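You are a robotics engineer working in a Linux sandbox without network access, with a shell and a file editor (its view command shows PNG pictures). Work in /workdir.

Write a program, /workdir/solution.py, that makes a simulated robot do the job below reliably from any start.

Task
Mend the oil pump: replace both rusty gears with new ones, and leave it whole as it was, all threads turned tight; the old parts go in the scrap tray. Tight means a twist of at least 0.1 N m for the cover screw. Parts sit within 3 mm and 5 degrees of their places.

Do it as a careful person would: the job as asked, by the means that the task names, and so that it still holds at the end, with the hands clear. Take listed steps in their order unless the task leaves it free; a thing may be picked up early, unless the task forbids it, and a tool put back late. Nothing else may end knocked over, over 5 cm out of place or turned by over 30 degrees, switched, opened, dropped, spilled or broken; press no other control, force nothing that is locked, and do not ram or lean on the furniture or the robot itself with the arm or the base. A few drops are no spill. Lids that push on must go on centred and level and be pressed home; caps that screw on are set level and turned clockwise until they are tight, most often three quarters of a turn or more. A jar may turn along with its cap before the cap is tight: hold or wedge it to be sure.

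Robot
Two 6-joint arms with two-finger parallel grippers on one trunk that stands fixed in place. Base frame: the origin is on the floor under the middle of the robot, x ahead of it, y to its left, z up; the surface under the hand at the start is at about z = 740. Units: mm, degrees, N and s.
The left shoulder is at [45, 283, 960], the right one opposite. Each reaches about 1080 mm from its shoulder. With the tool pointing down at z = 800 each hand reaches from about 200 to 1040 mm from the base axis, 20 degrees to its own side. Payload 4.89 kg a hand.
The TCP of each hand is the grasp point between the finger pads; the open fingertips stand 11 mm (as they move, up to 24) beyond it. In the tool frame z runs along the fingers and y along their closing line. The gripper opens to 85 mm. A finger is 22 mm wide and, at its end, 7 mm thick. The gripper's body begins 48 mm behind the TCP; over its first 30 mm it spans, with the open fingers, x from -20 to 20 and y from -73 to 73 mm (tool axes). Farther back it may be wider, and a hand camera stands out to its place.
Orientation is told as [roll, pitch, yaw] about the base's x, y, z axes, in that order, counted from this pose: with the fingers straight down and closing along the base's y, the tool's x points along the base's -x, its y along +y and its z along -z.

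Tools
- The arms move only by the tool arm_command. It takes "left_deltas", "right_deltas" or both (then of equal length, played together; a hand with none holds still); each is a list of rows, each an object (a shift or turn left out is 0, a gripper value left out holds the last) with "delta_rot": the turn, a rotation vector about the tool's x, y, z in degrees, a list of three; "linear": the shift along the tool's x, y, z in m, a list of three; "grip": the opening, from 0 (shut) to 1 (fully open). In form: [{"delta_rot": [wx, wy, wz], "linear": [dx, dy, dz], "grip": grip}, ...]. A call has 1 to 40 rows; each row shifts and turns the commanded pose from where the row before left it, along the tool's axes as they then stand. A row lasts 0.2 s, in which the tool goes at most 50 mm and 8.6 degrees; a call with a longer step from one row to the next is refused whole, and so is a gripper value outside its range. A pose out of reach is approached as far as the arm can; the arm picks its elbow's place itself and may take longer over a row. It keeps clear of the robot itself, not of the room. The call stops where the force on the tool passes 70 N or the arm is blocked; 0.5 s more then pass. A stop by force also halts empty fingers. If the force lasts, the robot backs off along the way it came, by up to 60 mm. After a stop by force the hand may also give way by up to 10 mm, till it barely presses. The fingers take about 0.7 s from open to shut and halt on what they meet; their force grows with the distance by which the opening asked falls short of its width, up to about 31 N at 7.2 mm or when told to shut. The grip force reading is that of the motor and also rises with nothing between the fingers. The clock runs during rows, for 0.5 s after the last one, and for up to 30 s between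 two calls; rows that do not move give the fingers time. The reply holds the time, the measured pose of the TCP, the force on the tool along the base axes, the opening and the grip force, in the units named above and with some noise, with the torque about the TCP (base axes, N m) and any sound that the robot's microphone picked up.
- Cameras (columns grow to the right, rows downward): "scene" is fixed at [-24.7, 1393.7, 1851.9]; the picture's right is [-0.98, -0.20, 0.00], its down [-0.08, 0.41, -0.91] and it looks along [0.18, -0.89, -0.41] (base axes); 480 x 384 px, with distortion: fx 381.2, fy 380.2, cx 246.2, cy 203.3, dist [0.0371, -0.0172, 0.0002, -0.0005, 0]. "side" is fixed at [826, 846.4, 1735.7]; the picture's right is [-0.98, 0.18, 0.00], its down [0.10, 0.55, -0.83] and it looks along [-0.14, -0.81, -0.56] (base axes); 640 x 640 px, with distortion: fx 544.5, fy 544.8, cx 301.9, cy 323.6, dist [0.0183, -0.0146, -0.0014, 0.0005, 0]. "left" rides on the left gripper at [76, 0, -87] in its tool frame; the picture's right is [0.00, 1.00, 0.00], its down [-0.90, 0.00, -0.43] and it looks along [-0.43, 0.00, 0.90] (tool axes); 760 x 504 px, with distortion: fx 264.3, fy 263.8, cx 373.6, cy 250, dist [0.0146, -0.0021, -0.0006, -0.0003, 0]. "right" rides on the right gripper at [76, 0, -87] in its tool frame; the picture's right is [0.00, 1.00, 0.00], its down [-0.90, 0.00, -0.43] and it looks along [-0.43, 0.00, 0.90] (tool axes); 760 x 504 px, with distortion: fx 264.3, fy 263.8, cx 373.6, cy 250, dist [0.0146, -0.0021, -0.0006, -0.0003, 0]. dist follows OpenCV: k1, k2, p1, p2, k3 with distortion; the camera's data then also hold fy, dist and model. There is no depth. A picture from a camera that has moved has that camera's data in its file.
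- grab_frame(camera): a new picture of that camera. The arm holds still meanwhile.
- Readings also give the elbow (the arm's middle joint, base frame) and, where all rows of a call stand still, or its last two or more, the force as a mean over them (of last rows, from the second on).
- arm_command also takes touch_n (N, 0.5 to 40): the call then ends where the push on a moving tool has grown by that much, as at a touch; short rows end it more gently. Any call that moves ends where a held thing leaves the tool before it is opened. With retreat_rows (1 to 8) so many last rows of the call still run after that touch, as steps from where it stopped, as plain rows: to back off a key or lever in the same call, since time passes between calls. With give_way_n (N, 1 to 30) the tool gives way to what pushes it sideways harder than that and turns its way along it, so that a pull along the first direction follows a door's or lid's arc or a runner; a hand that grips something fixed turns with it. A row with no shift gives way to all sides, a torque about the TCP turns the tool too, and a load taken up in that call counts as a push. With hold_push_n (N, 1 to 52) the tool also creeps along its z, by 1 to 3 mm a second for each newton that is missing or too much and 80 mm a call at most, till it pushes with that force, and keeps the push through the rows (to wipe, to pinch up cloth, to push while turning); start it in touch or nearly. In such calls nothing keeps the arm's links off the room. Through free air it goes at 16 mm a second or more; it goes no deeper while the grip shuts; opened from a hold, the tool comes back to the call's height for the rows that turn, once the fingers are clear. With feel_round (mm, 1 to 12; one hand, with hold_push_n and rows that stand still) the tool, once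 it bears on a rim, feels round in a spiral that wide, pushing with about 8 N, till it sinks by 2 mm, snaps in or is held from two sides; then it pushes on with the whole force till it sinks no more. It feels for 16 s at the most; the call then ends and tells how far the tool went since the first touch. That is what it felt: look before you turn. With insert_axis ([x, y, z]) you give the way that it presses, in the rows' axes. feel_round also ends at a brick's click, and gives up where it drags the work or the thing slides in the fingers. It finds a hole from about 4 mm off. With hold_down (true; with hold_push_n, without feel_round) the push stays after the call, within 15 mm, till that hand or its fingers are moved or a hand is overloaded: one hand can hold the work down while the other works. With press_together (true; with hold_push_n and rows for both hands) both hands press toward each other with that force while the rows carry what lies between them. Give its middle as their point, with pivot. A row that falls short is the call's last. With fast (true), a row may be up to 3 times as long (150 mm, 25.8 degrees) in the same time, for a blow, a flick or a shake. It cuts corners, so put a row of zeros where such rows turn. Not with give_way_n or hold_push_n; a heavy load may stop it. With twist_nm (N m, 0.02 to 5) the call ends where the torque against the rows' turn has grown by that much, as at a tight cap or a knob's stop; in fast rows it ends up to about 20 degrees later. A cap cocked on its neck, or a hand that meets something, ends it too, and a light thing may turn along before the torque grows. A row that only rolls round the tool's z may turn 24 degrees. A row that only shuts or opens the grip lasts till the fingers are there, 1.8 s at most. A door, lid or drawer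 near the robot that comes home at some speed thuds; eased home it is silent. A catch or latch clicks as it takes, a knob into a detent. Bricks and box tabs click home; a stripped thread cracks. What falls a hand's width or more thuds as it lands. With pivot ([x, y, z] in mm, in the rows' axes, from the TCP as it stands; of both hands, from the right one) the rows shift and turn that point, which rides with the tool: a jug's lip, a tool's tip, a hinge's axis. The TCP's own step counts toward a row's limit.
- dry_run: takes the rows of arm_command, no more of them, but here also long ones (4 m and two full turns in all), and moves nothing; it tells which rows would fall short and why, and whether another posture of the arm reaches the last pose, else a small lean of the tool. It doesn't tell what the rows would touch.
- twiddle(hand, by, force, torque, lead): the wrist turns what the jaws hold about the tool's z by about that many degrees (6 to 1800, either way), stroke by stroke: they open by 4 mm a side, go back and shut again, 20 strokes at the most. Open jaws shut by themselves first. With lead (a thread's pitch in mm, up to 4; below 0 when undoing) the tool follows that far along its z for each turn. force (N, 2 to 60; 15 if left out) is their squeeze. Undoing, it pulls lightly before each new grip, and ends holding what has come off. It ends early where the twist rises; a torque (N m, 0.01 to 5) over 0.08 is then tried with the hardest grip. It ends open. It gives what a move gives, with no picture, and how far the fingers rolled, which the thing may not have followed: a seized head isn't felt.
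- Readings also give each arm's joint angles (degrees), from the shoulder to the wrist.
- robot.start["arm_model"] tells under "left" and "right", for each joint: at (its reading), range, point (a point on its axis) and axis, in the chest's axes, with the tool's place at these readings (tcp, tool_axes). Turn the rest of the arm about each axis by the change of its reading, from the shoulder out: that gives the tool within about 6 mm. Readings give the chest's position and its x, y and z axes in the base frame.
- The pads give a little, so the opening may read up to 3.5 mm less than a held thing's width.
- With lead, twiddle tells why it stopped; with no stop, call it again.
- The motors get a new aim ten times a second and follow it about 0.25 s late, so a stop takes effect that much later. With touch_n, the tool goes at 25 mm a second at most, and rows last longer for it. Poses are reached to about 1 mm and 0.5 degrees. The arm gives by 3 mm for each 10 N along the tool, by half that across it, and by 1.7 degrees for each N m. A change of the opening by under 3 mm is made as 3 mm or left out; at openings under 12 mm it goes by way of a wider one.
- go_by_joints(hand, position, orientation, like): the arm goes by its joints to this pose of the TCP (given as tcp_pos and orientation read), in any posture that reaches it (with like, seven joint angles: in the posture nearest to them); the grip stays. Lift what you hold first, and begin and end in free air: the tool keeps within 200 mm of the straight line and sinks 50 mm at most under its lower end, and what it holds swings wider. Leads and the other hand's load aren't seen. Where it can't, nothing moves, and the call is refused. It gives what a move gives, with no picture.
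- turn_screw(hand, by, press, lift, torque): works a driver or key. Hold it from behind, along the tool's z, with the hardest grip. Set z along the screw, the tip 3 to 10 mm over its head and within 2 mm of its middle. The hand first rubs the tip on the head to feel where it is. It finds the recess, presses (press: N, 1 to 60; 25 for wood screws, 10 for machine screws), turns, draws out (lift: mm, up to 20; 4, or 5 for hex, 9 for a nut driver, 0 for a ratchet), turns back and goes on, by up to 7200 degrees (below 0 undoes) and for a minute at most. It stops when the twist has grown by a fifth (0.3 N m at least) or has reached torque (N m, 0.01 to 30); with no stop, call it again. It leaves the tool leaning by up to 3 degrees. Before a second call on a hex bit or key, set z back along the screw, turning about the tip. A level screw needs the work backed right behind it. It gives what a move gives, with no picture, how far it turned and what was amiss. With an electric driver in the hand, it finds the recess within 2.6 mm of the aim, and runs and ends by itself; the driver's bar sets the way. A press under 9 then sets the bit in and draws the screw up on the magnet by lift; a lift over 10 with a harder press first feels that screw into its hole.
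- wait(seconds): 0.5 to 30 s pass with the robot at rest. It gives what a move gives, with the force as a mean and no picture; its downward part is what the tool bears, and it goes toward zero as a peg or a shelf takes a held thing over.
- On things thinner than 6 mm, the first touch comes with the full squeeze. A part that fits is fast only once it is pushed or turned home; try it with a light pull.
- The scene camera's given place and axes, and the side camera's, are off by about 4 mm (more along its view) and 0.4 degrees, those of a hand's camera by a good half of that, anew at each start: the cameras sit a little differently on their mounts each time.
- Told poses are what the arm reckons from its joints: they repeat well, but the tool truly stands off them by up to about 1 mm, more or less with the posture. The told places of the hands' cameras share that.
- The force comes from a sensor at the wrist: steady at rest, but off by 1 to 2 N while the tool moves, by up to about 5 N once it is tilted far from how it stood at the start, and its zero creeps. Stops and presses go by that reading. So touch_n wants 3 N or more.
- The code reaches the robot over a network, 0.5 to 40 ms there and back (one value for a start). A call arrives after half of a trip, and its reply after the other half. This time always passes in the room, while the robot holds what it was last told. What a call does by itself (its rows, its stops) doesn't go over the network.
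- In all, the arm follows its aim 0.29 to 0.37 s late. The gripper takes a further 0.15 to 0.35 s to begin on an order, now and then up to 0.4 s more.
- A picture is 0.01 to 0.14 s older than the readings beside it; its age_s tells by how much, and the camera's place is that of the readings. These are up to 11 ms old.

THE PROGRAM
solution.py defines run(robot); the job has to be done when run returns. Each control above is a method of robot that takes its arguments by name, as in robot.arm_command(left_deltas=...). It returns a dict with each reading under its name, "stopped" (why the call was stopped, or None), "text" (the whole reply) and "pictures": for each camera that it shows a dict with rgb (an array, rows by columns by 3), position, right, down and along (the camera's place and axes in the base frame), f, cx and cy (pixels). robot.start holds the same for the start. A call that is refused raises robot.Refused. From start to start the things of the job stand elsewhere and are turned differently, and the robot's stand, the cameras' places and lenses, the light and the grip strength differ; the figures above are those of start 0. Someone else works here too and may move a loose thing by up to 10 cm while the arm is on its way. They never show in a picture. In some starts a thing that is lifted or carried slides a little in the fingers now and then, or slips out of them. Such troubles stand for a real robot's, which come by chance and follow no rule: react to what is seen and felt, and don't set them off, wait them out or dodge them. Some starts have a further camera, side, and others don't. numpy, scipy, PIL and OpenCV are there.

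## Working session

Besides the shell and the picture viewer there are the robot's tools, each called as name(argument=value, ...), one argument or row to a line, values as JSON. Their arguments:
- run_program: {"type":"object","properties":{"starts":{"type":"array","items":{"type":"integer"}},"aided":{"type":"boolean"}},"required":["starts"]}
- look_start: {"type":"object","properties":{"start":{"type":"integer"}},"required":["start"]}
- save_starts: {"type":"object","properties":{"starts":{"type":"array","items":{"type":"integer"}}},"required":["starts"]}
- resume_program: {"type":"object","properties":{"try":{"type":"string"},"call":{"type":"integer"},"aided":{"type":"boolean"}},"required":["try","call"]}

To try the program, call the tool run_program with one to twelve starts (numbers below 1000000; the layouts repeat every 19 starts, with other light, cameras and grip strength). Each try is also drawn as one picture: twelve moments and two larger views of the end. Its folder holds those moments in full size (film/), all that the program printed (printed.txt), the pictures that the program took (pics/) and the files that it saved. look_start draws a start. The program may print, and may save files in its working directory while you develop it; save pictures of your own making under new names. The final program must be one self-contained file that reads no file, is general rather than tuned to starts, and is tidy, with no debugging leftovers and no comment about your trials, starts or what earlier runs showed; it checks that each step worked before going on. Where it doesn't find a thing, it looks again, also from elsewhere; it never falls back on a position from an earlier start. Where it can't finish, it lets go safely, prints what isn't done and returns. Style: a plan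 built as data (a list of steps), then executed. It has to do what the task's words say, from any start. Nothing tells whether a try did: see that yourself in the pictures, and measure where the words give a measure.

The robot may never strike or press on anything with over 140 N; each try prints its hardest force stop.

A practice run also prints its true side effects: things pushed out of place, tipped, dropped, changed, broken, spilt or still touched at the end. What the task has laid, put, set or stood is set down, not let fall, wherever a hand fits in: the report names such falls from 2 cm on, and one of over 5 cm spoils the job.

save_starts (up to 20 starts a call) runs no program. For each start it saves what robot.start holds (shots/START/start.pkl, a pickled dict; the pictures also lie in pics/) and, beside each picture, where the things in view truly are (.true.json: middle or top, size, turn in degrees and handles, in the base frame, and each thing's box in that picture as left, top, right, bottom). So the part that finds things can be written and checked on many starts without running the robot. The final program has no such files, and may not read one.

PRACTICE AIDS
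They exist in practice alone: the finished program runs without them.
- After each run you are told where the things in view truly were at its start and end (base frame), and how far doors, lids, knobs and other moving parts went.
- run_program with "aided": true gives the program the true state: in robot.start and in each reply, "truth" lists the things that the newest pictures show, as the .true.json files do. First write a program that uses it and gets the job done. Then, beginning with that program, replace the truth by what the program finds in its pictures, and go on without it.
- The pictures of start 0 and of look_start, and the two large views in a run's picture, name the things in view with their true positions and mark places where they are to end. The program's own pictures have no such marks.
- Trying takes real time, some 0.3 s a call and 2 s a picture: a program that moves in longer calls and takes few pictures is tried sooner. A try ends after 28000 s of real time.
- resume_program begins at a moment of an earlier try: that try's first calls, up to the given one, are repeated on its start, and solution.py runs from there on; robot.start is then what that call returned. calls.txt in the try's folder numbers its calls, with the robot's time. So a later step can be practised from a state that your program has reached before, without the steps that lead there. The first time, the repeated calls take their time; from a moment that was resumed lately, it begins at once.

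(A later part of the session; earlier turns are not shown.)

```bash
cd /workdir; cat src/c_job.py
```

```text
# -------------------------------------------------------- the state of the job

CREEP, SLOW = .035, .3      # paces, as shares of the arm's full speed
CAMERA = np.array([76., 0., -87.])
LOOKOUTS = [(740., 20.), (680., 200.), (820., 100.)]
BENCH_SPOTS = [(-110., -45., 0.), (130., -45., 0.), (-330., -45., 0.), (0., -110., 0.), (-220., -110., 0.)]
DRIVER, SHAFT = "the screwdriver", "the screwdriver's shaft"
COVER, OLD_GEAR, NEW_GEAR = "the cover", "a rusty gear", "a new gear"


class Hold:
    """How a part lies in a hand: its origin and axes in the tool's frame, and how much lower it may hang."""

    def __init__(self, arm, place, axes):
        self.offset, self.axes, self.sag = arm.axes.T @ (place - arm.place), arm.axes.T @ axes, 0.

    def shift(self, pose):
        """Move the part's frame to this pose, given in that frame."""
        self.offset, self.axes = self.offset + self.axes @ pose[0], self.axes @ turn(pose[1] * UP)

    def tool(self, place, axes):
        """The TCP pose that puts the part's frame at place, with these axes."""
        tool_axes = axes @ self.axes.T
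        return place - tool_axes @ self.offset, tool_axes

    def level(self, place, angle):
        return self.tool(place, turn(angle * UP))


class Job:
    def __init__(self, robot):
        self.robot, self.arms = robot, Arms(robot)
        self.left, self.right = self.arms.left, self.arms.right
        self.mount, self.white = np.zeros(6), np.full(3, 170.)
        self.pump = self.screws = self.tray = self.cover = self.driver_home = self.bare_pump = None
        self.view = self.hold = self.driver_way = self.tip = self.came_from = None
        self.again = False      # whether the present step has been tried before

    def look(self, hold=None):
        """A picture from the left hand; given a hold, in the held part's own frame."""
        picture = dict(self.robot.grab_frame(camera="left")["pictures"]["left"])
        place, axes = self.left.place, self.left.axes
        if hold is not None:
            into, origin = (axes @ hold.axes).T, place + axes @ hold.offset
            picture.update({name: into @ picture[name] for name in ("right", "down", "along")},
                           position=into @ (picture["position"] - origin))
            place, axes = into @ (place - origin), into @ axes
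        self.view = View(picture, place, axes, self.left.width, self.mount, self.white)
        return self.view

    def travel(self, place, axes, height=CLEAR, opening=None):
        """Take the left hand up, across and down to a pose, and let it come to rest."""
        arm = self.left
        waypoints = [(arm.over(arm.place, arm.axes, height), arm.axes)] if arm.place[2] < height - 3. else []
        waypoints += [(arm.over(place, axes, height), axes)] if place[2] < height - 3. else []
        arm.move(*waypoints, (place, axes), None, opening=opening)

    def frontward(self, yaw):
        """Of this yaw and its opposite, the one that has the camera toward the bench's front."""
        return yaw + 180. * np.round((self.pump[1] + 90. - yaw) / 180.)

    def aim(self, spot, height=260., yaw=None):
        """Bring the camera over a spot of the bench."""
        offset = CAMERA + height * np.array([-.14, 0., 1.])
        axes = self.left.lean_to_reach(at(spot, TABLE), offset, self.pump[1] + 90. if yaw is None else yaw)
        self.travel(at(spot, TABLE) - axes @ offset, axes)

    def look_at(self, spot, height=260., yaw=None):
        self.aim(spot, height, yaw)
        return self.look()

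    def approach(self, place, axes, slack=0.):
        """Go down to a pose among the parts, ready to stop at a touch.
        A touch within slack of it will do; gives how far above the pose the hand then stays."""
        if not self.left.push((place, axes, SLOW / 2), None, touch_n=8.):
            return ORIGIN
        rise = self.left.place[2] - place[2] + 4.
        if rise > slack:
            raise Trouble("something is in the hand's way")
        self.left.move((place + rise * UP, axes), None)
        return rise * UP

    def pick(self, name, widths, part, place, axes, slack=0.):
        """Go down to a pose and take hold of a part, given by its place and axes."""
        rise = self.approach(place, axes, slack)
        self.left.take(name, *widths)
        if np.hypot(*self.left.force[:2]) > 30.:
            self.left.open(min(self.left.width + 24., 85.))
            raise Trouble(f"{name} does not lie free")
        self.hold, self.came_from = Hold(self.left, part[0] + rise, part[1]), (place + rise, axes)

    def lift(self, height):
        place, axes = self.came_from
        self.left.move((place + height * UP, axes, SLOW), None)

    def lower(self, place, axes, force=4., pace=CREEP):
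        """Creep toward a pose until something is touched; gives whether it was."""
        self.left.tare()
        return bool(self.left.push((place, axes, pace), touch_n=force))

    def feel_for_hole(self, poses, clear, deep, force):
        """Lower the load gently toward one pose after another, from clear above it, till it comes
        within deep of one. Gives that pose, or else the one that it came nearest to."""
        arm, gaps = self.left, []

        def hover(place, axes):
            arm.move((at(arm.place, place[2] + clear), arm.axes, SLOW), (place + clear * UP, axes), None)

        for place, axes in poses:
            hover(place, axes)
            self.lower(place + (deep - 2.) * UP, axes, force, CREEP / 2)
            gaps.append(arm.place[2] - place[2])
            if gaps[-1] < deep:
                return place, axes
        best = poses[np.argmin(gaps)]
        hover(*best)
        return best

    def carry_to(self, place, axes, above=60., height=CLEAR, gap=24.):
        """Take the load across and set it down at this pose."""
        self.travel(place + (above + self.hold.sag) * UP, axes, height)
        self.set_down(place, axes, gap)

    def set_down(self, place, axes, gap=24.):
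        """Lower the load till it rests on what is under this pose, let go and rise."""
        self.approach(place + 25. * UP, axes, self.hold.sag)
        if not self.lower(place - 20. * UP, axes):
            raise Trouble(f"{self.left.load} found nothing to rest on")
        self.left.open(min(self.left.width + gap, 72.))
        self.left.move((self.left.over(place, axes, place[2] + 85.), axes, 2 * SLOW), None)

    def put_back(self):
        """Set the load down where it was taken up."""
        self.carry_to(*self.came_from, above=45.)

    def seek(self, name, finder, least, height, hover=None, last_seen=None):
        """The pose of a part, from close above it, where the hand stays."""
        hover = hover or (lambda pose: self.aim(pose[0]))

        def sightings():
            if last_seen is not None:
                yield last_seen
            for yaw in (self.pump[1] + 90., self.pump[1] + 135.):
                for spot in place_of(self.pump, BENCH_SPOTS):
                    score, pose = finder(self.look_at(spot, yaw=yaw), at(spot, height), 220.)
                    if score > .8 * least:
                        yield pose

        for pose in sightings():
            for _ in range(4):
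                hover(pose)
                score, seen = finder(self.look(), at(pose[0], height), 110.)
                if score < least:
                    break
                if apart(seen[0], pose[0]) < 8. and abs(wrap(seen[1] - pose[1])) < 40.:
                    return seen
                pose = seen
        raise Trouble(f"{name} was not found")

    def free_spot(self, size, behind=30.):
        """A bare place for a thing of this size, near the pump, at most so far behind it and in easy reach."""
        step = 4.
        grid = level_grid(at(self.pump[0], TABLE), 340., step)
        own, reach = local_of(self.pump, grid), np.linalg.norm(grid - self.left.shoulder, axis=-1)
        allowed = (own[..., 1] < behind) & (own[..., 0] < 120.) & (reach < 880.)
        free = np.zeros_like(allowed)
        for spot in place_of(self.pump, BENCH_SPOTS):
            free |= allowed & free_ground(self.look_at(spot), grid, step, size, self.pump[1])
            room = np.minimum(step * ndimage.distance_transform_edt(free), 20.)
            if room.max() >= 12.:
                break
        if not free.any():
            raise Trouble("there is no room on the bench")
        merit = np.where(free, room - .03 * np.linalg.norm(own, axis=-1), -np.inf)
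        return grid[np.unravel_index(merit.argmax(), merit.shape)]


# ------------------------------------------------------------------ the pump

def find_the_pump(job):
    """Find the pump, then circle over it to measure both it and the camera's place on the hand."""
    for spot in LOOKOUTS:
        view = job.look_at(spot, 380., -45.)
        score, pump = find_pump(view, at(spot, SCREW_TOP - 3.), 250.)
        if score > .35:
            break
    else:
        raise Trouble("the pump was not found")
    job.white = measure_white(view, pump)
    view.balance(job.white)
    views, centre, offset = [view], at(pump[0], SCREW_TOP), np.array([0., 0., 60.])
    for yaw in pump[1] + np.array([270., 180., 90., 0.]):
        axes = job.left.lean_to_reach(centre, offset, yaw)
        job.travel(centre - axes @ offset, axes, height=0.)
        views.append(job.look())
    mount, pump, scatter = calibrate(views, pump)
    if scatter > .6:
        raise Trouble("the pump's screws were not seen well")
    job.mount, job.pump, job.screws = mount, pump, place_of((at(pump[0], SEATED), pump[1]), SCREWS)


def filled_bores(job):
    return [face for face in place_of(job.pump, BORES) if seated_gear(job.view, face)]


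# ----------------------------------------------------------- the screwdriver

# Place and axes of the screwdriver, tip down, where the hands pass it to each other.
STATION = np.array([627., 3., 963.]), turn(-145. * UP) @ turn([-12., -33., 0.]) @ axes_from(heading(-90.), -UP)


def right_hand_at_shaft(back=0.):
    place, axes = STATION
    return place + axes @ [DRIVER_SHAFT, 13. + back, 0.], axes_from(-axes[:, 1], axes[:, 0])


def left_hand_at_handle(way, back=0., roll=0.):
    place, axes = STATION
    if way == "along":
        return place + axes @ [DRIVER_GRIP + 4. - back, 0., 0.], axes_from(axes[:, 0], axes[:, 2]) @ turn(roll * UP)
    axes = axes @ DRIVER_DROOP.T
    return place + axes @ [DRIVER_GRIP, 0., 12. + back], axes_from(-axes[:, 2], axes[:, 0])


def lying(driver):
    return driver[0] - DRIVER_SAG * UP, turn(driver[1] * UP) @ DRIVER_DROOP


def part_hands(job):
    """Leave the screwdriver to the left hand if it has it, else to the right one, and make room."""
    left, right = job.left, job.right
    if np.linalg.norm(right.place - STATION[0]) > 120.:
        return
    if left.load == DRIVER:
        right.open(40.)
    elif np.linalg.norm(left.place - STATION[0]) < 60.:
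        left.open(80.)
        left.push((left.drawn_in(left.point([0., 0., -58.]), left.axes), left.axes))
    right.move(right_hand_at_shaft(70.), (place_of(job.pump, [280., 120., 200.]), attitude(-20.)))


def pull_driver_out(job, driver):
    """Take the screwdriver by its shaft and lay it in the open; gives its pose there."""
    laid = job.free_spot((124., 64.), behind=-55.) + DRIVER_AXIS * UP, job.pump[1]
    place, axes = job.left.grasp(at(place_of(driver, [DRIVER_SHAFT, 0., 0.]), TABLE + 2.), job.frontward(driver[1]))
    job.travel(place + 70. * UP, axes, opening=10.)
    job.pick(SHAFT, (3., 9.), lying(driver), place, axes)
    job.lift(60.)
    job.carry_to(*job.hold.tool(*lying(laid)), gap=10.)
    return laid


def pick_up_driver(job):
    def grasp(pose):
        return job.left.grasp(at(place_of(pose, [DRIVER_GRIP, 0., 0.]), TABLE + 2.), pose[1] + 180.)

    def hover(pose):
        place, axes = grasp(pose)
        job.travel(place + 85. * UP, axes, opening=47.)

    def seek(last_seen):
        return job.seek(DRIVER, find_driver, .52, TABLE + DRIVER_AXIS, hover, last_seen)

    def take(pose):
        place, axes = grasp(pose)
        job.left.move((place + 55. * UP, axes))
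        job.pick(DRIVER, (30., 39.), lying(pose), place, axes, slack=18.)
        job.driver_home, job.driver_way = job.driver_home or pose, "across"

    put_part_back(job)
    driver = seek(job.driver_home)
    try:
        take(driver)
    except Trouble:     # there may be no room beside the handle
        if not job.again:
            raise
        take(seek(pull_driver_out(job, seek(driver))))
    job.lift(45.)


def give_driver_to_right_hand(job):
    place, axes = STATION
    if job.driver_way == "along":
        tool_axes = left_hand_at_handle("along")[1]
        job.travel(place + DRIVER_TIP * axes[:, 0] - tool_axes @ job.tip, tool_axes, height=CLEAR + 30.)
    else:
        job.travel(*job.hold.tool(place, axes), height=CLEAR + 30.)
    job.right.move(right_hand_at_shaft(70.), (*right_hand_at_shaft(), SLOW), opening=40.)
    job.right.take(DRIVER, 3., 9.)
    job.left.open(55.)


def offer_driver(job):
    """Bring the screwdriver back in the right hand, and make up for it if it has swung round there."""
    job.right.move(right_hand_at_shaft(70.), right_hand_at_shaft(), None)
    score, aside = find_cap(job.look(Hold(job.left, *STATION)))
    if score > .45 and 6. < abs(aside) < 35.:
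        hold, angle = Hold(job.right, *STATION), np.degrees(np.arcsin(aside / (DRIVER_CAP - DRIVER_SHAFT)))
        hold.shift((DRIVER_SHAFT * (heading(0.) - heading(angle)), angle))
        job.right.move(hold.tool(*STATION), None)


def take_driver_from_right_hand(job, way):
    def grip(roll):
        job.left.open(55.)
        place, axes = left_hand_at_handle(way, roll=roll)
        job.left.move((place, axes), None)
        job.left.settle(place, axes)
        job.left.take(DRIVER, 30., 39.)
        return job.left.width

    if np.linalg.norm(job.right.place - right_hand_at_shaft()[0]) > 10.:
        job.travel(*left_hand_at_handle(way, back=58.), height=CLEAR + 30., opening=80.)
        offer_driver(job)
        job.left.move((*left_hand_at_handle(way), SLOW), touch_n=10.)
    # The handle has three lobes: from behind, it only sits firmly where it is narrowest.
    widths = {}
    for roll in (0., 30., 15., -15.):
        widths[roll] = grip(roll)
        if way == "across" or widths[roll] < 34.1:
            break
    else:
        grip(min(widths, key=widths.get))
    job.driver_way, job.hold = way, Hold(job.left, *STATION)
    job.tip = np.array([0., 0., DRIVER_TIP - DRIVER_GRIP - 4.])
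    part_hands(job)


def hold_driver(job, way):
    """Have the screwdriver in the left hand, held "across" or "along" its handle."""
    if DRIVER not in (job.left.load, job.right.load):
        pick_up_driver(job)
    if job.left.load == DRIVER and job.driver_way != way:
        give_driver_to_right_hand(job)
    if job.left.load != DRIVER:
        take_driver_from_right_hand(job, way)
    if job.left.load != DRIVER:
        raise Trouble("the screwdriver was lost between the hands")
< truncated lines 339-468 >
... the cover's ridge with the tip for its length, and look at it there."""
    ridge = at(job.pump[0], PUMP_FACE + COVER_RIDGE)
    axes = job.left.lean_to_reach(ridge + 20. * UP, job.tip, job.pump[1] + 90.)
    job.travel(ridge + 14. * UP - axes @ job.tip, axes, height=CLEAR + 20.)
    if job.lower(ridge - 15. * UP - axes @ job.tip, axes, 3.):
        job.tip[2] += (job.left.point(job.tip)[2] - ridge[2]) / -job.left.axes[2, 2]
        job.left.move((ridge + 3. * UP, axes), None, offset=job.tip)
        score, point = find_tip(job.look(), job.left.point(job.tip), 12.)
        if score > .4:
            job.tip = job.left.axes.T @ (point - job.left.place)
            if np.linalg.norm(job.tip[:2]) < 5. and 62. < job.tip[2] < 79.:
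                return
    free_left_hand(job)
    raise Trouble("the screwdriver does not sit straight in the hand")


def set_driver_on_screw(job, index, way):
    hold_driver(job, "along")
    measure_tip(job)
    stroker = Stroker(job, index, way)
    stroker.come()
    return stroker


def undo_screw(job, index):
    stroker = set_driver_on_screw(job, index, Stroker.OUT)
    while not stroker.stalled and (stroker.advance(1) > .35 or stroker.height < FREE - .8):
        if stroker.stroke():        # it binds: a little way in again frees it
            stroker.reverse()
            stroker.stroke()
            stroker.reverse()
    stroker.leave()
    if stroker.height < SEATED + 2.:
        raise Trouble("the screw does not come out")


def start_screw(job, index):
    stroker = set_driver_on_screw(job, index, Stroker.IN)
    while stroker.height > FREE - 1.6 and not stroker.stroke():
        if stroker.stalled:
            raise Trouble("the screw does not take its thread")
    stroker.leave()


def tighten_screw(job, index):
    stroker = set_driver_on_screw(job, index, Stroker.IN)
    while not (stroker.stroke() and stroker.is_tight()):
        if stroker.stalled:
            raise Trouble("the screw does not go in")
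    stroker.leave()
    if abs(stroker.height - SEATED) > 1.5:
        raise Trouble("the screw is not home")


# ----------------------------------------------------------------- the cover

def cover_grasp(job, pose):
    return job.left.grasp(place_of(pose, [-2., 0., 1.5]), pose[1])


def hover_over_cover(job, pose):
    place, axes = cover_grasp(job, pose)
    job.travel(place + 75. * UP, axes, opening=50.)


def cover_seat(job):
    return job.pump[0] + COVER_PLATE * UP, job.pump[1]


def is_seated(job, cover):
    return apart(cover[0], job.pump[0]) < 3. and abs(wrap(cover[1] - job.pump[1])) < 5.


def cover_on_pump(job):
    """The cover's pose if it lies on the pump, in its seat or askew; else None."""
    seat = cover_seat(job)
    hover_over_cover(job, seat)
    score, cover = find_pump(job.look(), at(seat[0], SCREW_TOP), 40.)
    if score < .3 or filled_bores(job):
        return None
    return seat if is_seated(job, cover) else (at(cover[0], seat[0][2]), cover[1])


def cover_is_home(job):
    """Whether the cover is seen in its seat and a touch finds its ridge no higher than it should be."""
    cover = cover_on_pump(job)
    if not (cover and is_seated(job, cover)):
        return False
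    place, axes = job.left.grasp(at(job.pump[0], PUMP_FACE + COVER_RIDGE), job.pump[1])
    job.left.open(0.)
    job.approach(place + 20. * UP, axes)
    job.lower(place - 8. * UP, axes)
    gap = job.left.place[2] - place[2]
    job.left.move((place + 40. * UP, axes), None)
    return gap < 2.


def lift_cover(job, pose):
    place, axes = cover_grasp(job, pose)
    job.travel(place + 45. * UP, axes, opening=50.)
    job.pick(COVER, (21., 28.), frame(pose), place, axes, slack=22.)
    if job.left.push((job.left.place + 12. * UP, axes, 1.5 * CREEP), touch_n=8.):
        job.left.push((*job.came_from, 1.5 * CREEP), touch_n=15.)
        job.left.open(50.)
        raise Trouble("the cover is stuck", back_to=None if job.cover else "undo screw 1")
    job.lift(30.)


def take_cover_off(job):
    if not job.right.load and job.left.load not in (DRIVER, COVER):
        pick_up_driver(job)
    free_left_hand(job)
    cover, spot = None if job.left.load else cover_on_pump(job), job.cover
    if cover or job.left.load:
        spot = job.free_spot((112., 88.)) + COVER_PLATE * UP, job.pump[1]
        if cover:
            lift_cover(job, cover)
        job.carry_to(*job.hold.level(*spot))
    job.cover = job.seek(COVER, find_cover, .4, TABLE + COVER_PLATE, lambda pose: hover_over_cover(job, pose), spot)


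def lay_cover_on_pump(job):
    seat, angle = cover_seat(job)
    if job.left.load != COVER:
        take_cover_off(job)
        lift_cover(job, job.cover)
    place, axes = job.hold.level(seat, angle)
    job.travel(place + 32. * UP, axes)
    job.hold.shift(fit_outline(job.look(job.hold), COVER_OUTLINE, (ORIGIN, 0.))[0])
    place, axes = job.feel_for_hole([job.hold.level(seat + aside, angle) for aside in ring(1.2, 6)], 27., 8., 4.)
    job.lower(place - 6. * UP, axes, 8.)
    if job.left.place[2] > place[2] + 6.:
        job.put_back()
        raise Trouble("the cover did not go on")
    job.left.open(50.)


def put_cover_on(job):
    if job.left.load or not cover_is_home(job):
        lay_cover_on_pump(job)
        if not cover_is_home(job):
            raise Trouble("the cover is not in its seat")
    job.screws[:, 2] = FREE


# ----------------------------------------------------------------- the gears

def fish_up(job, name, gear):
    """Take up a fallen gear from above, by whichever two sides the fingers get down to."""
    tips, foot = np.array([0., 0., Arm.FINGER]), gear[0] + (2. - GEAR_RADIUS) * UP
    for yaw, opening in ((0., 56.), (90., 74.), (45., 70.), (-45., 70.)):
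        axes = job.left.lean_to_reach(foot, tips, job.frontward(gear[1] + yaw))
        place = foot - axes @ tips
        job.travel(place + 65. * UP, axes, opening=opening)
        try:
            job.pick(name, (9., 60.), frame(gear), place, axes, slack=22.)
            job.hold.sag = 50.
            return job.lift(60.)
        except Trouble as trouble:
            print(f"{name}: {trouble}")
    raise Trouble(f"{name} could not be taken up")


def find_the_tray(job, hover=None):
    def finder(view, centre, radius):
        score, (place, angle) = find_tray(view, centre, radius)
        return score, (place, job.pump[1] + wrap(angle - job.pump[1], 180.))

    job.tray = job.seek("the scrap tray", finder, .4, TABLE + TRAY_RIM, hover, job.tray)


def count_scrap(job):
    find_the_tray(job)
    step = 1.5
    grid = level_grid(at(job.tray[0], TABLE + TRAY_FLOOR + GEAR_RADIUS), 100., step)
    area = np.sum(job.view.sample(job.view.rust, grid) * in_tray(job.view, job.tray, grid)) * step ** 2
    return round(area / GEAR_AREA)


def find_stray_gear(job, filled):
    """A rusty gear that lies neither in the tray nor in one of the filled bores."""
    def finder(view, centre, radius):
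        def rusty(grid):
            near = local_of(job.pump, grid)[..., 1] < 120.
            return view.sample(view.rust, grid) * near * ~in_tray(view, job.tray, grid)
        return find_fallen_gear(view, rusty, centre, radius, job.pump, filled)

    return job.seek(OLD_GEAR, finder, .45, TABLE + GEAR_RADIUS, last_seen=job.pump)


def pick_up_old_gear(job, index):
    """Take a rusty gear out of its bore, or from where it has fallen, unless that is the tray.
    The hold's frame is the one that is to lie level on the tray's floor."""
    face = place_of(job.pump, BORES[index])
    place, axes = job.left.grasp(face + 1.5 * UP, job.pump[1] + 180.)
    job.travel(place + 55. * UP, axes, opening=26.)
    if seated_gear(job.look(), face):
        leaning = turn(job.pump[1] * UP) @ turn([0., 30., 0.])
        job.pick(OLD_GEAR, (9., 14.), (face - GEAR_FACE * UP - leaning @ [22., 0., 3.], leaning), place, axes)
        job.left.move((place + 25. * UP, axes, .1))
        return
    filled = filled_bores(job)
    if count_scrap(job) <= index:
        fish_up(job, OLD_GEAR, find_stray_gear(job, filled))
        job.hold.shift((-GEAR_RADIUS * UP, 90.))


def scrap_gear(job, index):
    def laid(tray):
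        return job.hold.level(at(place_of(tray, [0., 31. if index else -31., 0.]), TABLE + TRAY_FLOOR), tray[1])

    def hover(tray):
        place, axes = laid(tray)
        job.travel(place + (60. + job.hold.sag) * UP, axes)

    if not job.left.load:
        pick_up_old_gear(job, index)
    if job.left.load:
        find_the_tray(job, hover)
        job.set_down(*laid(job.tray))
    if count_scrap(job) <= index:
        raise Trouble("the rusty gear does not lie in the tray")


def stand_gear_up(job):
    """Lay a fallen gear with its stub toward the robot, take it at a slant, roll it upright and set it down."""
    def seek(last_seen):
        return job.seek(NEW_GEAR, find_lying_gear, .6, TABLE + GEAR_RADIUS, last_seen=last_seen)

    front, gear = job.pump[1] - 90., seek(None)
    spot = job.free_spot((84., 84.), behind=-55.)
    fish_up(job, NEW_GEAR, seek(gear))
    job.carry_to(*job.hold.level(spot + GEAR_RADIUS * UP, front))
    gear = seek((spot, front))
    if abs(wrap(gear[1] - front)) > 40.:
        raise Trouble("the gear lies the wrong way round")
    place, axes = job.left.grasp(at(gear[0], TABLE + 2.), gear[1], 50.)
    job.travel(place + 60. * UP, axes, opening=54.)
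    job.pick(NEW_GEAR, (30., 39.), frame(gear), place, axes)
    job.lift(60.)
    job.carry_to(*job.hold.tool(spot + (GEAR_FACE - GEAR_TEETH / 2) * UP, axes_from(heading(front), UP)))


def pick_up_new_gear(job):
    def grasp(pose):
        return job.left.grasp(pose[0] + 1.5 * UP, bearing(pose[0] - job.left.shoulder) + 212., 30.)

    def hover(pose):
        place, axes = grasp(pose)
        job.travel(place + 50. * UP, axes, opening=40.)

    def seek():
        return job.seek(NEW_GEAR, lambda *where: find_new_gear(*where, job.pump), .5, TABLE + GEAR_FACE, hover)

    try:
        gear = seek()
    except Trouble:
        stand_gear_up(job)
        gear = seek()
    job.pick(NEW_GEAR, (9., 14.), frame(gear), *grasp(gear))
    job.lift(50.)


def insert_gear(job, face, other):
    """Beside another gear, it goes in with a gap facing that one's tooth."""
    angle = job.pump[1] + (GEAR_PITCH / 2 + job.pump[1] - other[1] if other else 0.)
    angle += GEAR_PITCH * np.round((job.pump[1] - 10. - bearing(-job.hold.axes[0]) - angle) / GEAR_PITCH)
    poses = [job.hold.level(face, angle + twist) for twist in ((0., 5., -5.) if other else (0.,))]
    poses += [job.hold.level(face + aside, angle) for aside in ring(1.3, 6)[1:]]
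    job.travel(poses[0][0] + 50. * UP, poses[0][1])
    job.approach(poses[0][0] + 31. * UP, poses[0][1])
    place, axes = job.feel_for_hole(poses, GEAR_TEETH + 6., GEAR_TEETH - 4., 4.)
    job.lower(place - 6. * UP, axes, 10.)
    if job.left.place[2] > place[2] + 5.5:
        raise Trouble("the gear did not go in")
    job.left.open(26.)
    job.left.move((place + 50. * UP, axes), None)


def clear_pump(job):
    """Take a new gear that has fallen on the open pump or against it to a free place."""
    view = job.look_at(job.pump[0], 240.)
    score, gear = find_fallen_gear(view, lambda grid: view.changes(job.bare_pump, grid),
                                   at(job.pump[0], TABLE + GEAR_RADIUS), 75., job.pump, filled_bores(job))
    if score > .42:
        spot = job.free_spot((84., 84.), behind=-55.)
        fish_up(job, NEW_GEAR, gear)
        job.carry_to(*job.hold.level(spot + GEAR_RADIUS * UP, gear[1]))


def fit_gear(job, index):
    if job.left.load == NEW_GEAR:
        job.put_back()
    elif job.again and job.bare_pump:
        clear_pump(job)
    job.look_at(job.pump[0], 240.)
    job.bare_pump = job.bare_pump or job.view
    faces = place_of(job.pump, BORES)
    gears = [seated_gear(job.view, face) for face in faces]
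    if not all(gears[:index]):
        raise Trouble("the first gear has left its bore", back_to="fit new gear 1")
    if not gears[index]:
        pick_up_new_gear(job)
        insert_gear(job, faces[index], gears[1 - index])
        if not seated_gear(job.look(), faces[index]):
            raise Trouble("the gear does not sit in its bore")


def draw_back(job):
    arm = job.left
    arm.move((arm.over(arm.place, arm.axes, CLEAR + 100.), arm.axes))


# ------------------------------------------------------------------ the plan

PLAN = [
    ("find the pump", find_the_pump),
    ("take up the screwdriver", hold_driver, "along"),
    *[(f"undo screw {i + 1}", undo_screw, i) for i in range(3)],
    ("take the cover off", take_cover_off),
    ("find the scrap tray", find_the_tray),
    *[(f"scrap rusty gear {i + 1}", scrap_gear, i) for i in range(2)],
    *[(f"fit new gear {i + 1}", fit_gear, i) for i in range(2)],
    ("put the cover on", put_cover_on),
    *[(f"start screw {i + 1}", start_screw, i) for i in range(3)],
    *[(f"tighten screw {i + 1}", tighten_screw, i) for i in range(3)],
    ("put the screwdriver back", put_driver_back),
    ("draw the hands back", draw_back),
]
TRIES = 8


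def raise_left_hand(job):
    arm = job.left
    arm.push((arm.over(arm.place, arm.axes, CLEAR + 20.), arm.axes, SLOW), None, loaded=True)


def put_part_back(job):
    if job.left.load not in (DRIVER, None):
        job.put_back()


def loosen_hold(job):
    """Have the screwdriver gripped afresh for the next try."""
    if job.left.load == DRIVER and job.driver_way == "across":
        put_driver_back(job)
    free_left_hand(job)


def put_driver_down(job):
    if DRIVER in (job.left.load, job.right.load):
        put_driver_back(job)


AFTER_TROUBLE = [       # each with the try from which on it is done
    (1, "part the hands", part_hands),
    (1, "raise the left hand", raise_left_hand),
    (2, "loosen the hold on the screwdriver", loosen_hold),
    (2, "part the hands", part_hands),
    (TRIES, "put the part back", put_part_back),
    (TRIES, "put the screwdriver down", put_driver_down),
    (TRIES, "draw the hands back", draw_back),
]


def do_step(job, what, action, *arguments):
    """Gives the trouble that ended the step, if any."""
    try:
        action(job, *arguments)
    except (Trouble, job.robot.Refused) as trouble:
        print(f"{what}: {trouble}")
        return trouble
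    return None


def run(robot):
    job, names = Job(robot), [step[0] for step in PLAN]
    number, tries = 0, [0] * len(PLAN)
    while number < len(PLAN):
        job.again = tries[number] > 0
        trouble = do_step(job, *PLAN[number])
        if trouble is None:
            number += 1
            continue
        tries[number] += 1
        for first_try, *step in AFTER_TROUBLE:
            if tries[number] >= first_try:
                do_step(job, *step)
        if tries[number] == TRIES:
            print("Not done:", ", ".join(names[number:]))
            return
        number = names.index(getattr(trouble, "back_to", None) or names[number])
    print("The pump is mended.")
```

```bash
cd /workdir; sed -n 335,472p src/c_job.py
```

```text
    if job.left.load != DRIVER:
        take_driver_from_right_hand(job, way)
    if job.left.load != DRIVER:
        raise Trouble("the screwdriver was lost between the hands")


def free_left_hand(job):
    if job.left.load == DRIVER:
        give_driver_to_right_hand(job)
        part_hands(job)


def put_driver_back(job):
    hold_driver(job, "across")
    job.carry_to(*job.hold.tool(*lying(job.driver_home)), height=CLEAR + 30., gap=13.)
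    score, seen = find_driver(job.look(), job.driver_home[0], 30.)
    if score < .4 or abs(wrap(seen[1] - job.driver_home[1])) > 20.:
        raise Trouble("the screwdriver does not lie in its place")


# ---------------------------------------------------------------- the screws

def ring(radius, count):
    """The middle, then points round it."""
    return [ORIGIN] + [radius * heading(angle) for angle in np.arange(count) * 360. / count]


class Stroker:
    """Turns a screw stroke by stroke. From where the bit sits in each stroke, it learns
    the screw's axis and the tip's place in the hand."""
    OUT, IN = 1., -1.
    SWEEP, PRESS = 273., 2.2

    def __init__(self, job, index, way):
        self.job, self.arm, self.index, self.way = job, job.left, index, way
        self.screw, self.tip, self.doubt = job.screws[index].copy(), job.tip, np.eye(4)
        axes = self.arm.lean_to_reach(at(self.screw, SCREW_TOP + 15.), self.tip, 0.)
        self.lean = yaw_and_lean(axes)[1]
        self.middle = self.arm.plane(self.screw - axes @ self.tip, axes)[1]
        self.height, self.heights, self.strokes = self.screw[2], [], 0
        job.screws[index, 2] = SEATED       # till this work is done, it may stand as low as that

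    @property
    def yaw(self):
        return wrap(yaw_and_lean(self.arm.axes)[0] - self.middle)

    def advance(self, strokes):
        """How far the last strokes have moved the screw."""
        return abs(self.heights[-1] - self.heights[-1 - strokes]) if len(self.heights) > strokes else np.inf

    @property
    def stalled(self):
        return self.advance(3) < .75

    def reverse(self):
        self.way, self.heights = -self.way, []

    def pose(self, height, yaw, pace=1.):
        return at(self.screw, height), attitude(self.middle + yaw, self.lean), pace

    @property
    def rides(self):
        """Whether the tip stands on top of the head instead of in its recess."""
        return self.arm.point(self.tip)[2] > self.height + 1.9

    def feel(self):
        axes = self.arm.axes
        seen = (self.arm.place + axes[:, 2] * self.tip[2] + .1 * self.arm.force)[:2]
        model = np.hstack([np.eye(2), -axes[:2, :2]])
        self.doubt += .01 * np.eye(4)
        gain = self.doubt @ model.T @ np.linalg.inv(model @ self.doubt @ model.T + .16 * np.eye(2))
        change = gain @ (seen - model @ np.r_[self.screw[:2], self.tip[:2]])
        self.doubt -= gain @ model @ self.doubt
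        self.screw[:2] += change[:2]
        self.tip[:2] += change[2:]
        self.height = self.arm.point(self.tip)[2]
        if not SEATED - 1.8 < self.height < FREE + 2.:
            raise Trouble("the screwdriver has shifted in the hand")

    def follow(self, *waypoints):
        """Gives whether the screw resisted."""
        limit = .6 if self.way == self.OUT and self.height < SEATED + 2. else .25
        stopped = self.arm.push(*waypoints, offset=self.tip, loaded=True, twist_nm=limit)
        return bool(stopped) or -self.way * self.arm.twist > .8 * limit

    def come(self):
        """Set the tip in the screw's recess."""
        point, axes, _ = self.pose(self.height, -self.way * self.SWEEP / 2)
        place, clear = point - axes @ self.tip, FREE + 6. - self.height
        self.job.travel(place + clear * UP, axes, height=CLEAR + 10.)
        place, axes = self.job.feel_for_hole([(place + aside, axes) for aside in ring(1.3, 6)], clear, 2.1, 3.)
        if self.arm.force[2] < 1.5:
            self.job.lower(place + (SEATED - 3. - self.height) * UP, axes, 3.)
        self.feel()

    def stroke(self):
        """Lift, turn back, press and turn; gives whether the screw resisted."""
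        way, above, pressed = self.way, self.height + 6., self.height - self.PRESS
        first, pace = -way * self.SWEEP / 2, .4 if way == self.IN and self.height < SEATED + 1.8 else 1.
        self.strokes += 1
        if self.strokes > 20:
            raise Trouble("the screw turns without end")
        resisted = self.follow(self.lift_off(6.), None, self.pose(above, first), self.pose(self.height + 1., first),
                               self.pose(pressed, first, .1), self.pose(pressed, first + way * 47., pace))
        if self.rides:
            self.come()
            return False
        self.feel()
        if not resisted:
            pressed = self.height - self.PRESS
            resisted = self.follow(self.pose(pressed, first + way * 54.), self.pose(pressed + way * .6, -first, pace))
            self.feel()
            self.heights.append(self.height)
        return resisted

    def is_tight(self):
        """Turn on by small steps; whether the screw then stands a twist well over what is asked."""
        for _ in range(6):
            if self.arm.twist > .2:
                break
            self.arm.move(self.pose(self.height - self.PRESS, self.yaw - 5.), offset=self.tip, loaded=True)
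        return self.arm.twist > .2

    def lift_off(self, rise):
        """The way out of the recess: turning a little anticlockwise, so that a free screw stays free."""
        return self.pose(self.height + rise, self.yaw + (15. if self.way == self.OUT else 3.), .12)

    def leave(self):
        self.arm.move(self.lift_off(8.), offset=self.tip, loaded=True)
        self.job.screws[self.index] = at(self.screw, self.height)


def measure_tip(job):
    """Touch the cover's ridge with the tip for its length, and look at it there."""
    ridge = at(job.pump[0], PUMP_FACE + COVER_RIDGE)
    axes = job.left.lean_to_reach(ridge + 20. * UP, job.tip, job.pump[1] + 90.)
    job.travel(ridge + 14. * UP - axes @ job.tip, axes, height=CLEAR + 20.)
    if job.lower(ridge - 15. * UP - axes @ job.tip, axes, 3.):
```

```bash
cd /workdir; cat src/a_core.py
```

```text
"""Mend the oil pump: cover off, rusty gears to the scrap tray, new gears in, cover on, screws tight.

The left hand does the work. The right hand turns the screwdriver round for it and
holds it in between. The loosened screws stay in their holes in the cover.
Units are mm, degrees, N and N m; places are in the base frame unless said otherwise.
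"""
import cv2
import numpy as np
from scipy import ndimage
from scipy.optimize import least_squares
from scipy.spatial.transform import Rotation

# ------------------------------------------------------------------ geometry

UP = np.array([0., 0., 1.])
ORIGIN = np.zeros(3)
TOOL_DOWN = np.diag([-1., 1., -1.])
CLEAR = 892.    # with the TCP this high, the hand and its load pass over the parts


class Trouble(Exception):
    """A step that did not work; back_to names an earlier step that has to be done again."""

    def __init__(self, why, back_to=None):
        super().__init__(why)
        self.back_to = back_to


def heading(angle):
    return np.array([np.cos(np.radians(angle)), np.sin(np.radians(angle)), 0.])


def bearing(vector):
    return np.degrees(np.arctan2(vector[1], vector[0]))


def wrap(angle, period=360.):
    return (angle + period / 2) % period - period / 2


def unit(vector):
    return vector / max(np.linalg.norm(vector), 1e-9)


def at(point, z):
    return np.array([point[0], point[1], z], float)


def apart(a, b):
    """Distance seen from above."""
    return np.hypot(a[0] - b[0], a[1] - b[1])


def turn(rotvec):
    return Rotation.from_rotvec(np.asarray(rotvec, float), degrees=True).as_matrix()


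def attitude(yaw, lean=(0., 0., 0.)):
    """Tool axes: fingers down, turned by yaw, then tipped by the level rotation vector lean."""
    return turn(lean) @ turn(yaw * UP) @ TOOL_DOWN


def yaw_and_lean(axes):
    pivot = np.cross(-UP, axes[:, 2])
    lean = unit(pivot) * np.degrees(np.arctan2(np.linalg.norm(pivot), -axes[2, 2]))
    return bearing(-turn(-lean) @ axes[:, 0]), lean


def axes_from(z, x):
    return np.column_stack([x, np.cross(z, x), z])


# ---------------------------------------------------------------------- arms

class Arms:
    """Both arms and the newest readings."""

    def __init__(self, robot):
        self.robot, self.reading = robot, robot.start
        self.left, self.right = Arm(self, "left"), Arm(self, "right")


class Arm:
    STEP, TURN, ROLL, ROWS = 38., 8.3, 23.9, 40          # per row, and rows per call
    SPIN = 172.                                          # how far the wrist turns either way
    GIVE = np.array([.15, .15, .3])                      # mm per N along the tool's axes
    WRIST, LINK, OFFSET, SPAN = 242., 100., 134., 807.   # the arm's build, and its easy stretch
    FINGER, PAD = 23.5, 11.                              # the fingers' end beyond the TCP; half their width

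    def __init__(self, arms, hand):
        self.arms, self.hand = arms, hand
        self.zero, self.zero_twist = np.zeros(3), np.zeros(3)
        self.taken, self.least = None, 0.
        self.side = 1. if hand == "left" else -1.
        start = arms.robot.start
        self.shoulder = np.add(start["arm_model"][hand]["point"][0], start["chest position"])

    def read(self, name):
        return np.array(self.arms.reading[f"{self.hand}_{name}"], float)

    @property
    def place(self):
        return self.read("tcp_pos")

    @property
    def axes(self):
        return Rotation.from_euler("xyz", self.read("orientation"), degrees=True).as_matrix() @ TOOL_DOWN

    @property
    def width(self):
        return float(self.read("width"))

    @property
    def load(self):
        """What the fingers hold."""
        return self.taken if self.width > self.least else None

    @property
    def force(self):
        return self.read("ft_force") - self.zero

    @property
    def twist(self):
        """How hard the hand turns something clockwise."""
        return -(self.read("ft_torque") - self.zero_twist) @ self.axes[:, 2]

    def tare(self):
        self.zero, self.zero_twist = self.read("ft_force"), self.read("ft_torque")

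    def point(self, offset):
        """Where a point that rides with the tool is now."""
        return self.place + self.axes @ offset

    def plane(self, place, axes):
        """The wrist, from the shoulder, and the heading of the arm's upright plane."""
        wrist = place - self.WRIST * axes[:, 2] - self.shoulder
        aside = np.degrees(np.arcsin(min(1., self.OFFSET / np.hypot(*wrist[:2]))))
        return wrist, bearing(wrist) + self.side * aside

    def reaches(self, place, axes, span=SPAN):
        wrist, angle = self.plane(place, axes)
        forearm_end = wrist - self.LINK * unit(np.cross(axes[:, 2], heading(angle + 90)))
        return np.hypot(forearm_end @ heading(angle), forearm_end[2]) <= span

    def over(self, place, axes, height):
        """The point above place at this height, or as far up as the arm gets."""
        while height > place[2] and not self.reaches(at(place, height), axes):
            height -= 5.
        return at(place, max(height, place[2]))

    def drawn_in(self, place, axes):
        """place, drawn level toward the shoulder till the arm reaches it."""
        inward = unit(at(self.shoulder - place, 0.))
        return next((place + pull * inward for pull in range(80) if self.reaches(place + pull * inward, axes)), place)

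    def lean_to_reach(self, point, offset, yaw, span=SPAN):
        """Tool axes, as upright as can be, that bring a point of the tool to a place."""
        across = heading(bearing(point - self.shoulder) - 90)
        for angle in np.arange(0., 60., .5):
            axes = attitude(yaw, angle * across)
            if self.reaches(point - axes @ offset, axes, span):
                return axes
        raise Trouble("a thing is out of reach")

    def grasp(self, point, yaw, tilt=0.):
        """A TCP pose with the pads on both sides of point and their lower corners at its height.
        The hand tilts about its closing line by tilt, or by more if it takes that to get there."""
        way = 1. if tilt or heading(yaw) @ (point - self.shoulder) < 0 else -1.
        for angle in np.arange(tilt, 51., 2.5):
            axes = attitude(yaw) @ turn([0., way * angle, 0.])
            corner = point + way * np.interp(angle, [0., 30.], [self.PAD, 3.]) * heading(yaw)
            place = corner - axes @ [-way * self.PAD, 0., self.FINGER]
            if self.reaches(place, axes) and self.reaches(at(place, CLEAR), axes):
                return place, axes
        raise Trouble("a thing is out of reach")

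    def rows(self, waypoints, offset, loaded):
        """Rows through waypoints (place, axes[, pace]) of a tool point; None is a pause."""
        place, axes = self.place, self.axes
        if loaded:
            place = place - axes @ (self.GIVE * (axes.T @ self.force))
        yaw, lean = yaw_and_lean(axes)
        joints = self.read("joint angles")
        yaw += 360. * np.round((self.side * (joints[6] - joints[0]) - yaw) / 360.)
        rows = []

        def only_rolls(goal, goal_lean):
            return np.linalg.norm(goal_lean - lean) < 1e-6 and np.linalg.norm(goal - place - axes @ offset) < 3.

        def segment(goal, goal_yaw, goal_lean, pace):
            nonlocal place, axes, yaw, lean
            start, rolls = place + axes @ offset, only_rolls(goal, goal_lean)
            swing = np.hypot(goal_yaw - yaw, np.linalg.norm(goal_lean - lean))
            way = np.linalg.norm(goal - start) + np.radians(swing) * np.linalg.norm(offset[:2] if rolls else offset)
            limits = (1.3, self.ROLL) if rolls and swing > self.TURN else (self.STEP, self.TURN)
            count = int(np.ceil(max(way / limits[0] / pace, swing / limits[1] / pace, 1.)))
            for share in np.arange(1, count + 1) / count:
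                new_axes = attitude(yaw + share * (goal_yaw - yaw), lean + share * (goal_lean - lean))
                new_place = start + share * (goal - start) - new_axes @ offset
                if share < 1. and swing > self.TURN and np.linalg.norm(goal - start) > 60.:
                    new_place = self.drawn_in(new_place, new_axes)
                spin = Rotation.from_matrix(axes.T @ new_axes).as_rotvec(degrees=True)
                rows.append({"linear": (axes.T @ (new_place - place) / 1000.).tolist(),
                             "delta_rot": np.round(spin, 5).tolist()})
                place, axes = new_place, new_axes
            yaw, lean = goal_yaw, goal_lean

        for waypoint in waypoints:
            if waypoint is None:
                rows.append({})
                continue
            goal, goal_axes = np.asarray(waypoint[0], float), waypoint[1]
            goal_yaw, goal_lean = yaw_and_lean(goal_axes)
            middle = self.plane(goal - goal_axes @ offset, goal_axes)[1]
            goal_yaw = middle + np.clip(wrap(goal_yaw - middle), -self.SPIN, self.SPIN)
            if abs(goal_yaw - yaw) > 50. and not only_rolls(goal, goal_lean):
                middle = self.plane(place, axes)[1]
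                segment(place + axes @ offset, np.clip(goal_yaw, middle - 160., middle + 160.), lean, 1.)
            segment(goal, goal_yaw, goal_lean, waypoint[2] if len(waypoint) > 2 else 1.)
        return rows

    def send(self, rows, **options):
        """Play rows; gives the reason if the robot stopped on the way."""
        if rows[0].get("grip"):
            self.taken = None
        load = self.load
        for first in range(0, len(rows), self.ROWS):
            reading = self.arms.reading = self.arms.robot.arm_command(
                **{f"{self.hand}_deltas": rows[first:first + self.ROWS]}, **options)
            if load and (not self.load or "left the tool" in (reading["stopped"] or "")):
                self.taken = None
                raise Trouble(f"{load} slipped out of the {self.hand} hand")
            if reading["stopped"]:
                return reading["stopped"]
            if "out of reach" in reading["text"]:
                raise Trouble(f"the {self.hand} hand fell short")
        return None

    def push(self, *waypoints, offset=ORIGIN, opening=None, loaded=False, **options):
        """Go through waypoints where something may stop the hand; gives the reason if it did."""
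        rows = self.rows(waypoints, offset, loaded)
        if opening is not None:
            rows[0]["grip"] = opening / 85.
        return self.send(rows, **options)

    def move(self, *waypoints, **options):
        """Go through waypoints where nothing should be in the way."""
        stopped = self.push(*waypoints, **options)
        if stopped:
            raise Trouble(f"the {self.hand} hand was stopped: {stopped}")

    def settle(self, point, axes, within=.6):
        """Take out what the last move left over."""
        if np.linalg.norm(self.place - point) > within:
            self.move((point, axes))

    def open(self, opening):
        self.send([{"grip": opening / 85.}])

    def take(self, name, least, most):
        """Shut the fingers on a thing whose width lies between least and most."""
        opening = min(self.width, 85.)
        self.send([{"grip": 0.}])
        if not least < self.width < most:
            self.open(opening)
            raise Trouble(f"the {self.hand} hand did not get hold of {name}")
        self.taken, self.least = name, least
```

```bash
cd /workdir; sed -n 118,160p runs/058_start726/calls.txt | cut -c1-260; cat dev/build.py
```

```text
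118 341.2 s grab_frame
119 345.5 s arm_command
120 345.5 s grab_frame
121 350.6 s arm_command
122 350.6 s grab_frame
123 353.6 s arm_command
124 353.6 s grab_frame
125 356.7 s arm_command
126 356.7 s grab_frame
127 361.0 s arm_command
128 361.0 s grab_frame
129 364.5 s arm_command
130 364.5 s grab_frame
131 367.5 s arm_command
132 367.5 s grab_frame
133 369.5 s arm_command
134 371.9 s arm_command
135 371.9 s grab_frame
136 375.9 s arm_command
137 375.9 s grab_frame
138 379.0 s arm_command
139 379.0 s grab_frame
140 383.1 s arm_command
141 383.1 s grab_frame
142 386.7 s arm_command
143 386.7 s grab_frame
144 391.0 s arm_command
145 391.0 s grab_frame
146 396.1 s arm_command
147 396.1 s grab_frame
148 399.1 s arm_command
149 399.1 s grab_frame
150 402.2 s arm_command
151 402.2 s grab_frame
152 406.3 s arm_command
153 406.3 s grab_frame
154 409.8 s arm_command
155 409.8 s grab_frame
156 412.7 s arm_command
157 412.7 s grab_frame
158 414.7 s arm_command
159 417.1 s arm_command
160 417.1 s grab_frame
"""build.py [final] | [from RUN STEP] [to STEP]"""
import sys,glob
src='\n'.join(open(f).read().rstrip('\n')+'\n\n' for f in sorted(glob.glob('/workdir/src/[a-z]_*.py'))).rstrip('\n')+'\n'
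a=sys.argv[1:]
if a!=['final']:
    first,state,frm,to=0,'','',''
    if 'from' in a:
        i=a.index('from'); run,frm=a[i+1],a[i+2]
        for l in open(f'/workdir/runs/{run}/states.txt'):
            n,w,s=l.rstrip('\n').split('\t')
            if w==frm or (n==frm and w not in ('part the hands','raise the left hand','loosen the hold on the screwdriver')): first,state,frm=int(n),s,w; break
        print('resume',run,'call',first)
    if 'to' in a: to=a[a.index('to')+1]
    watch=[w for w in ['find_pump','find_cap','calibrate','find_driver','find_tray','find_cover','find_tip','measure_gear','fit_outline','find_lying_gear','find_fallen_gear','count_scrap'] if '\ndef '+w+'(' in src]
    src+=f'\n_FIRST,_STATE,_FROM,_TO,_WATCH={first!r},{state!r},{frm!r},{to!r},{watch!r}\n'+open('/workdir/dev/hook.py').read()
if 'exp' in a: src+='\n'+open(a[a.index('exp')+1]).read()
open('/workdir/solution.py','w').write(src)
compile(src,'solution.py','exec')

import ast,builtins,symtable
g={}; exec(src,g)
def walk(t):
    for x in t.get_symbols():
        if x.is_global() and x.is_referenced() and x.get_name() not in g and not hasattr(builtins,x.get_name()) and x.get_name()!='_spy': print('UNDEFINED',x.get_name(),'in',t.get_name())
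        if t.get_type()=='function' and x.is_local() and x.is_assigned() and not x.is_referenced() and x.get_name()[0]!='_' and not any(x.get_name() in [y.get_name() for y in c.get_symbols()] for c in t.get_children()): print('unused',x.get_name(),'in',t.get_name())
    for c in t.get_children(): walk(c)
walk(symtable.symtable(src,'s','exec'))
T=ast.parse(src); attrs={n.attr for n in ast.walk(T) if isinstance(n,ast.Attribute) and isinstance(n.ctx,ast.Store)}|{n.name for n in ast.walk(T) if isinstance(n,ast.FunctionDef)}|set(dir(g['Arm']))|set(dir(g['Stroker']))
for n in ast.walk(T):
    if isinstance(n,ast.Attribute) and n.attr not in attrs and ast.unparse(n.value).split('.')[-1] in ('job','self','left','right','arm','stroker','hold','view'): print('ATTR?',ast.unparse(n),n.lineno)
names=[n.id for n in ast.walk(T) if isinstance(n,ast.Name) and isinstance(n.ctx,ast.Load)]+[n.attr for n in ast.walk(T) if isinstance(n,ast.Attribute)]
for n in ast.walk(T):
    if isinstance(n,ast.FunctionDef) and n.name not in names and n.name[0]!='_' and n.name not in('run','note'): print('never used',n.name)
for k in g:
    if k.isupper() and k not in names: print('never used',k)
```

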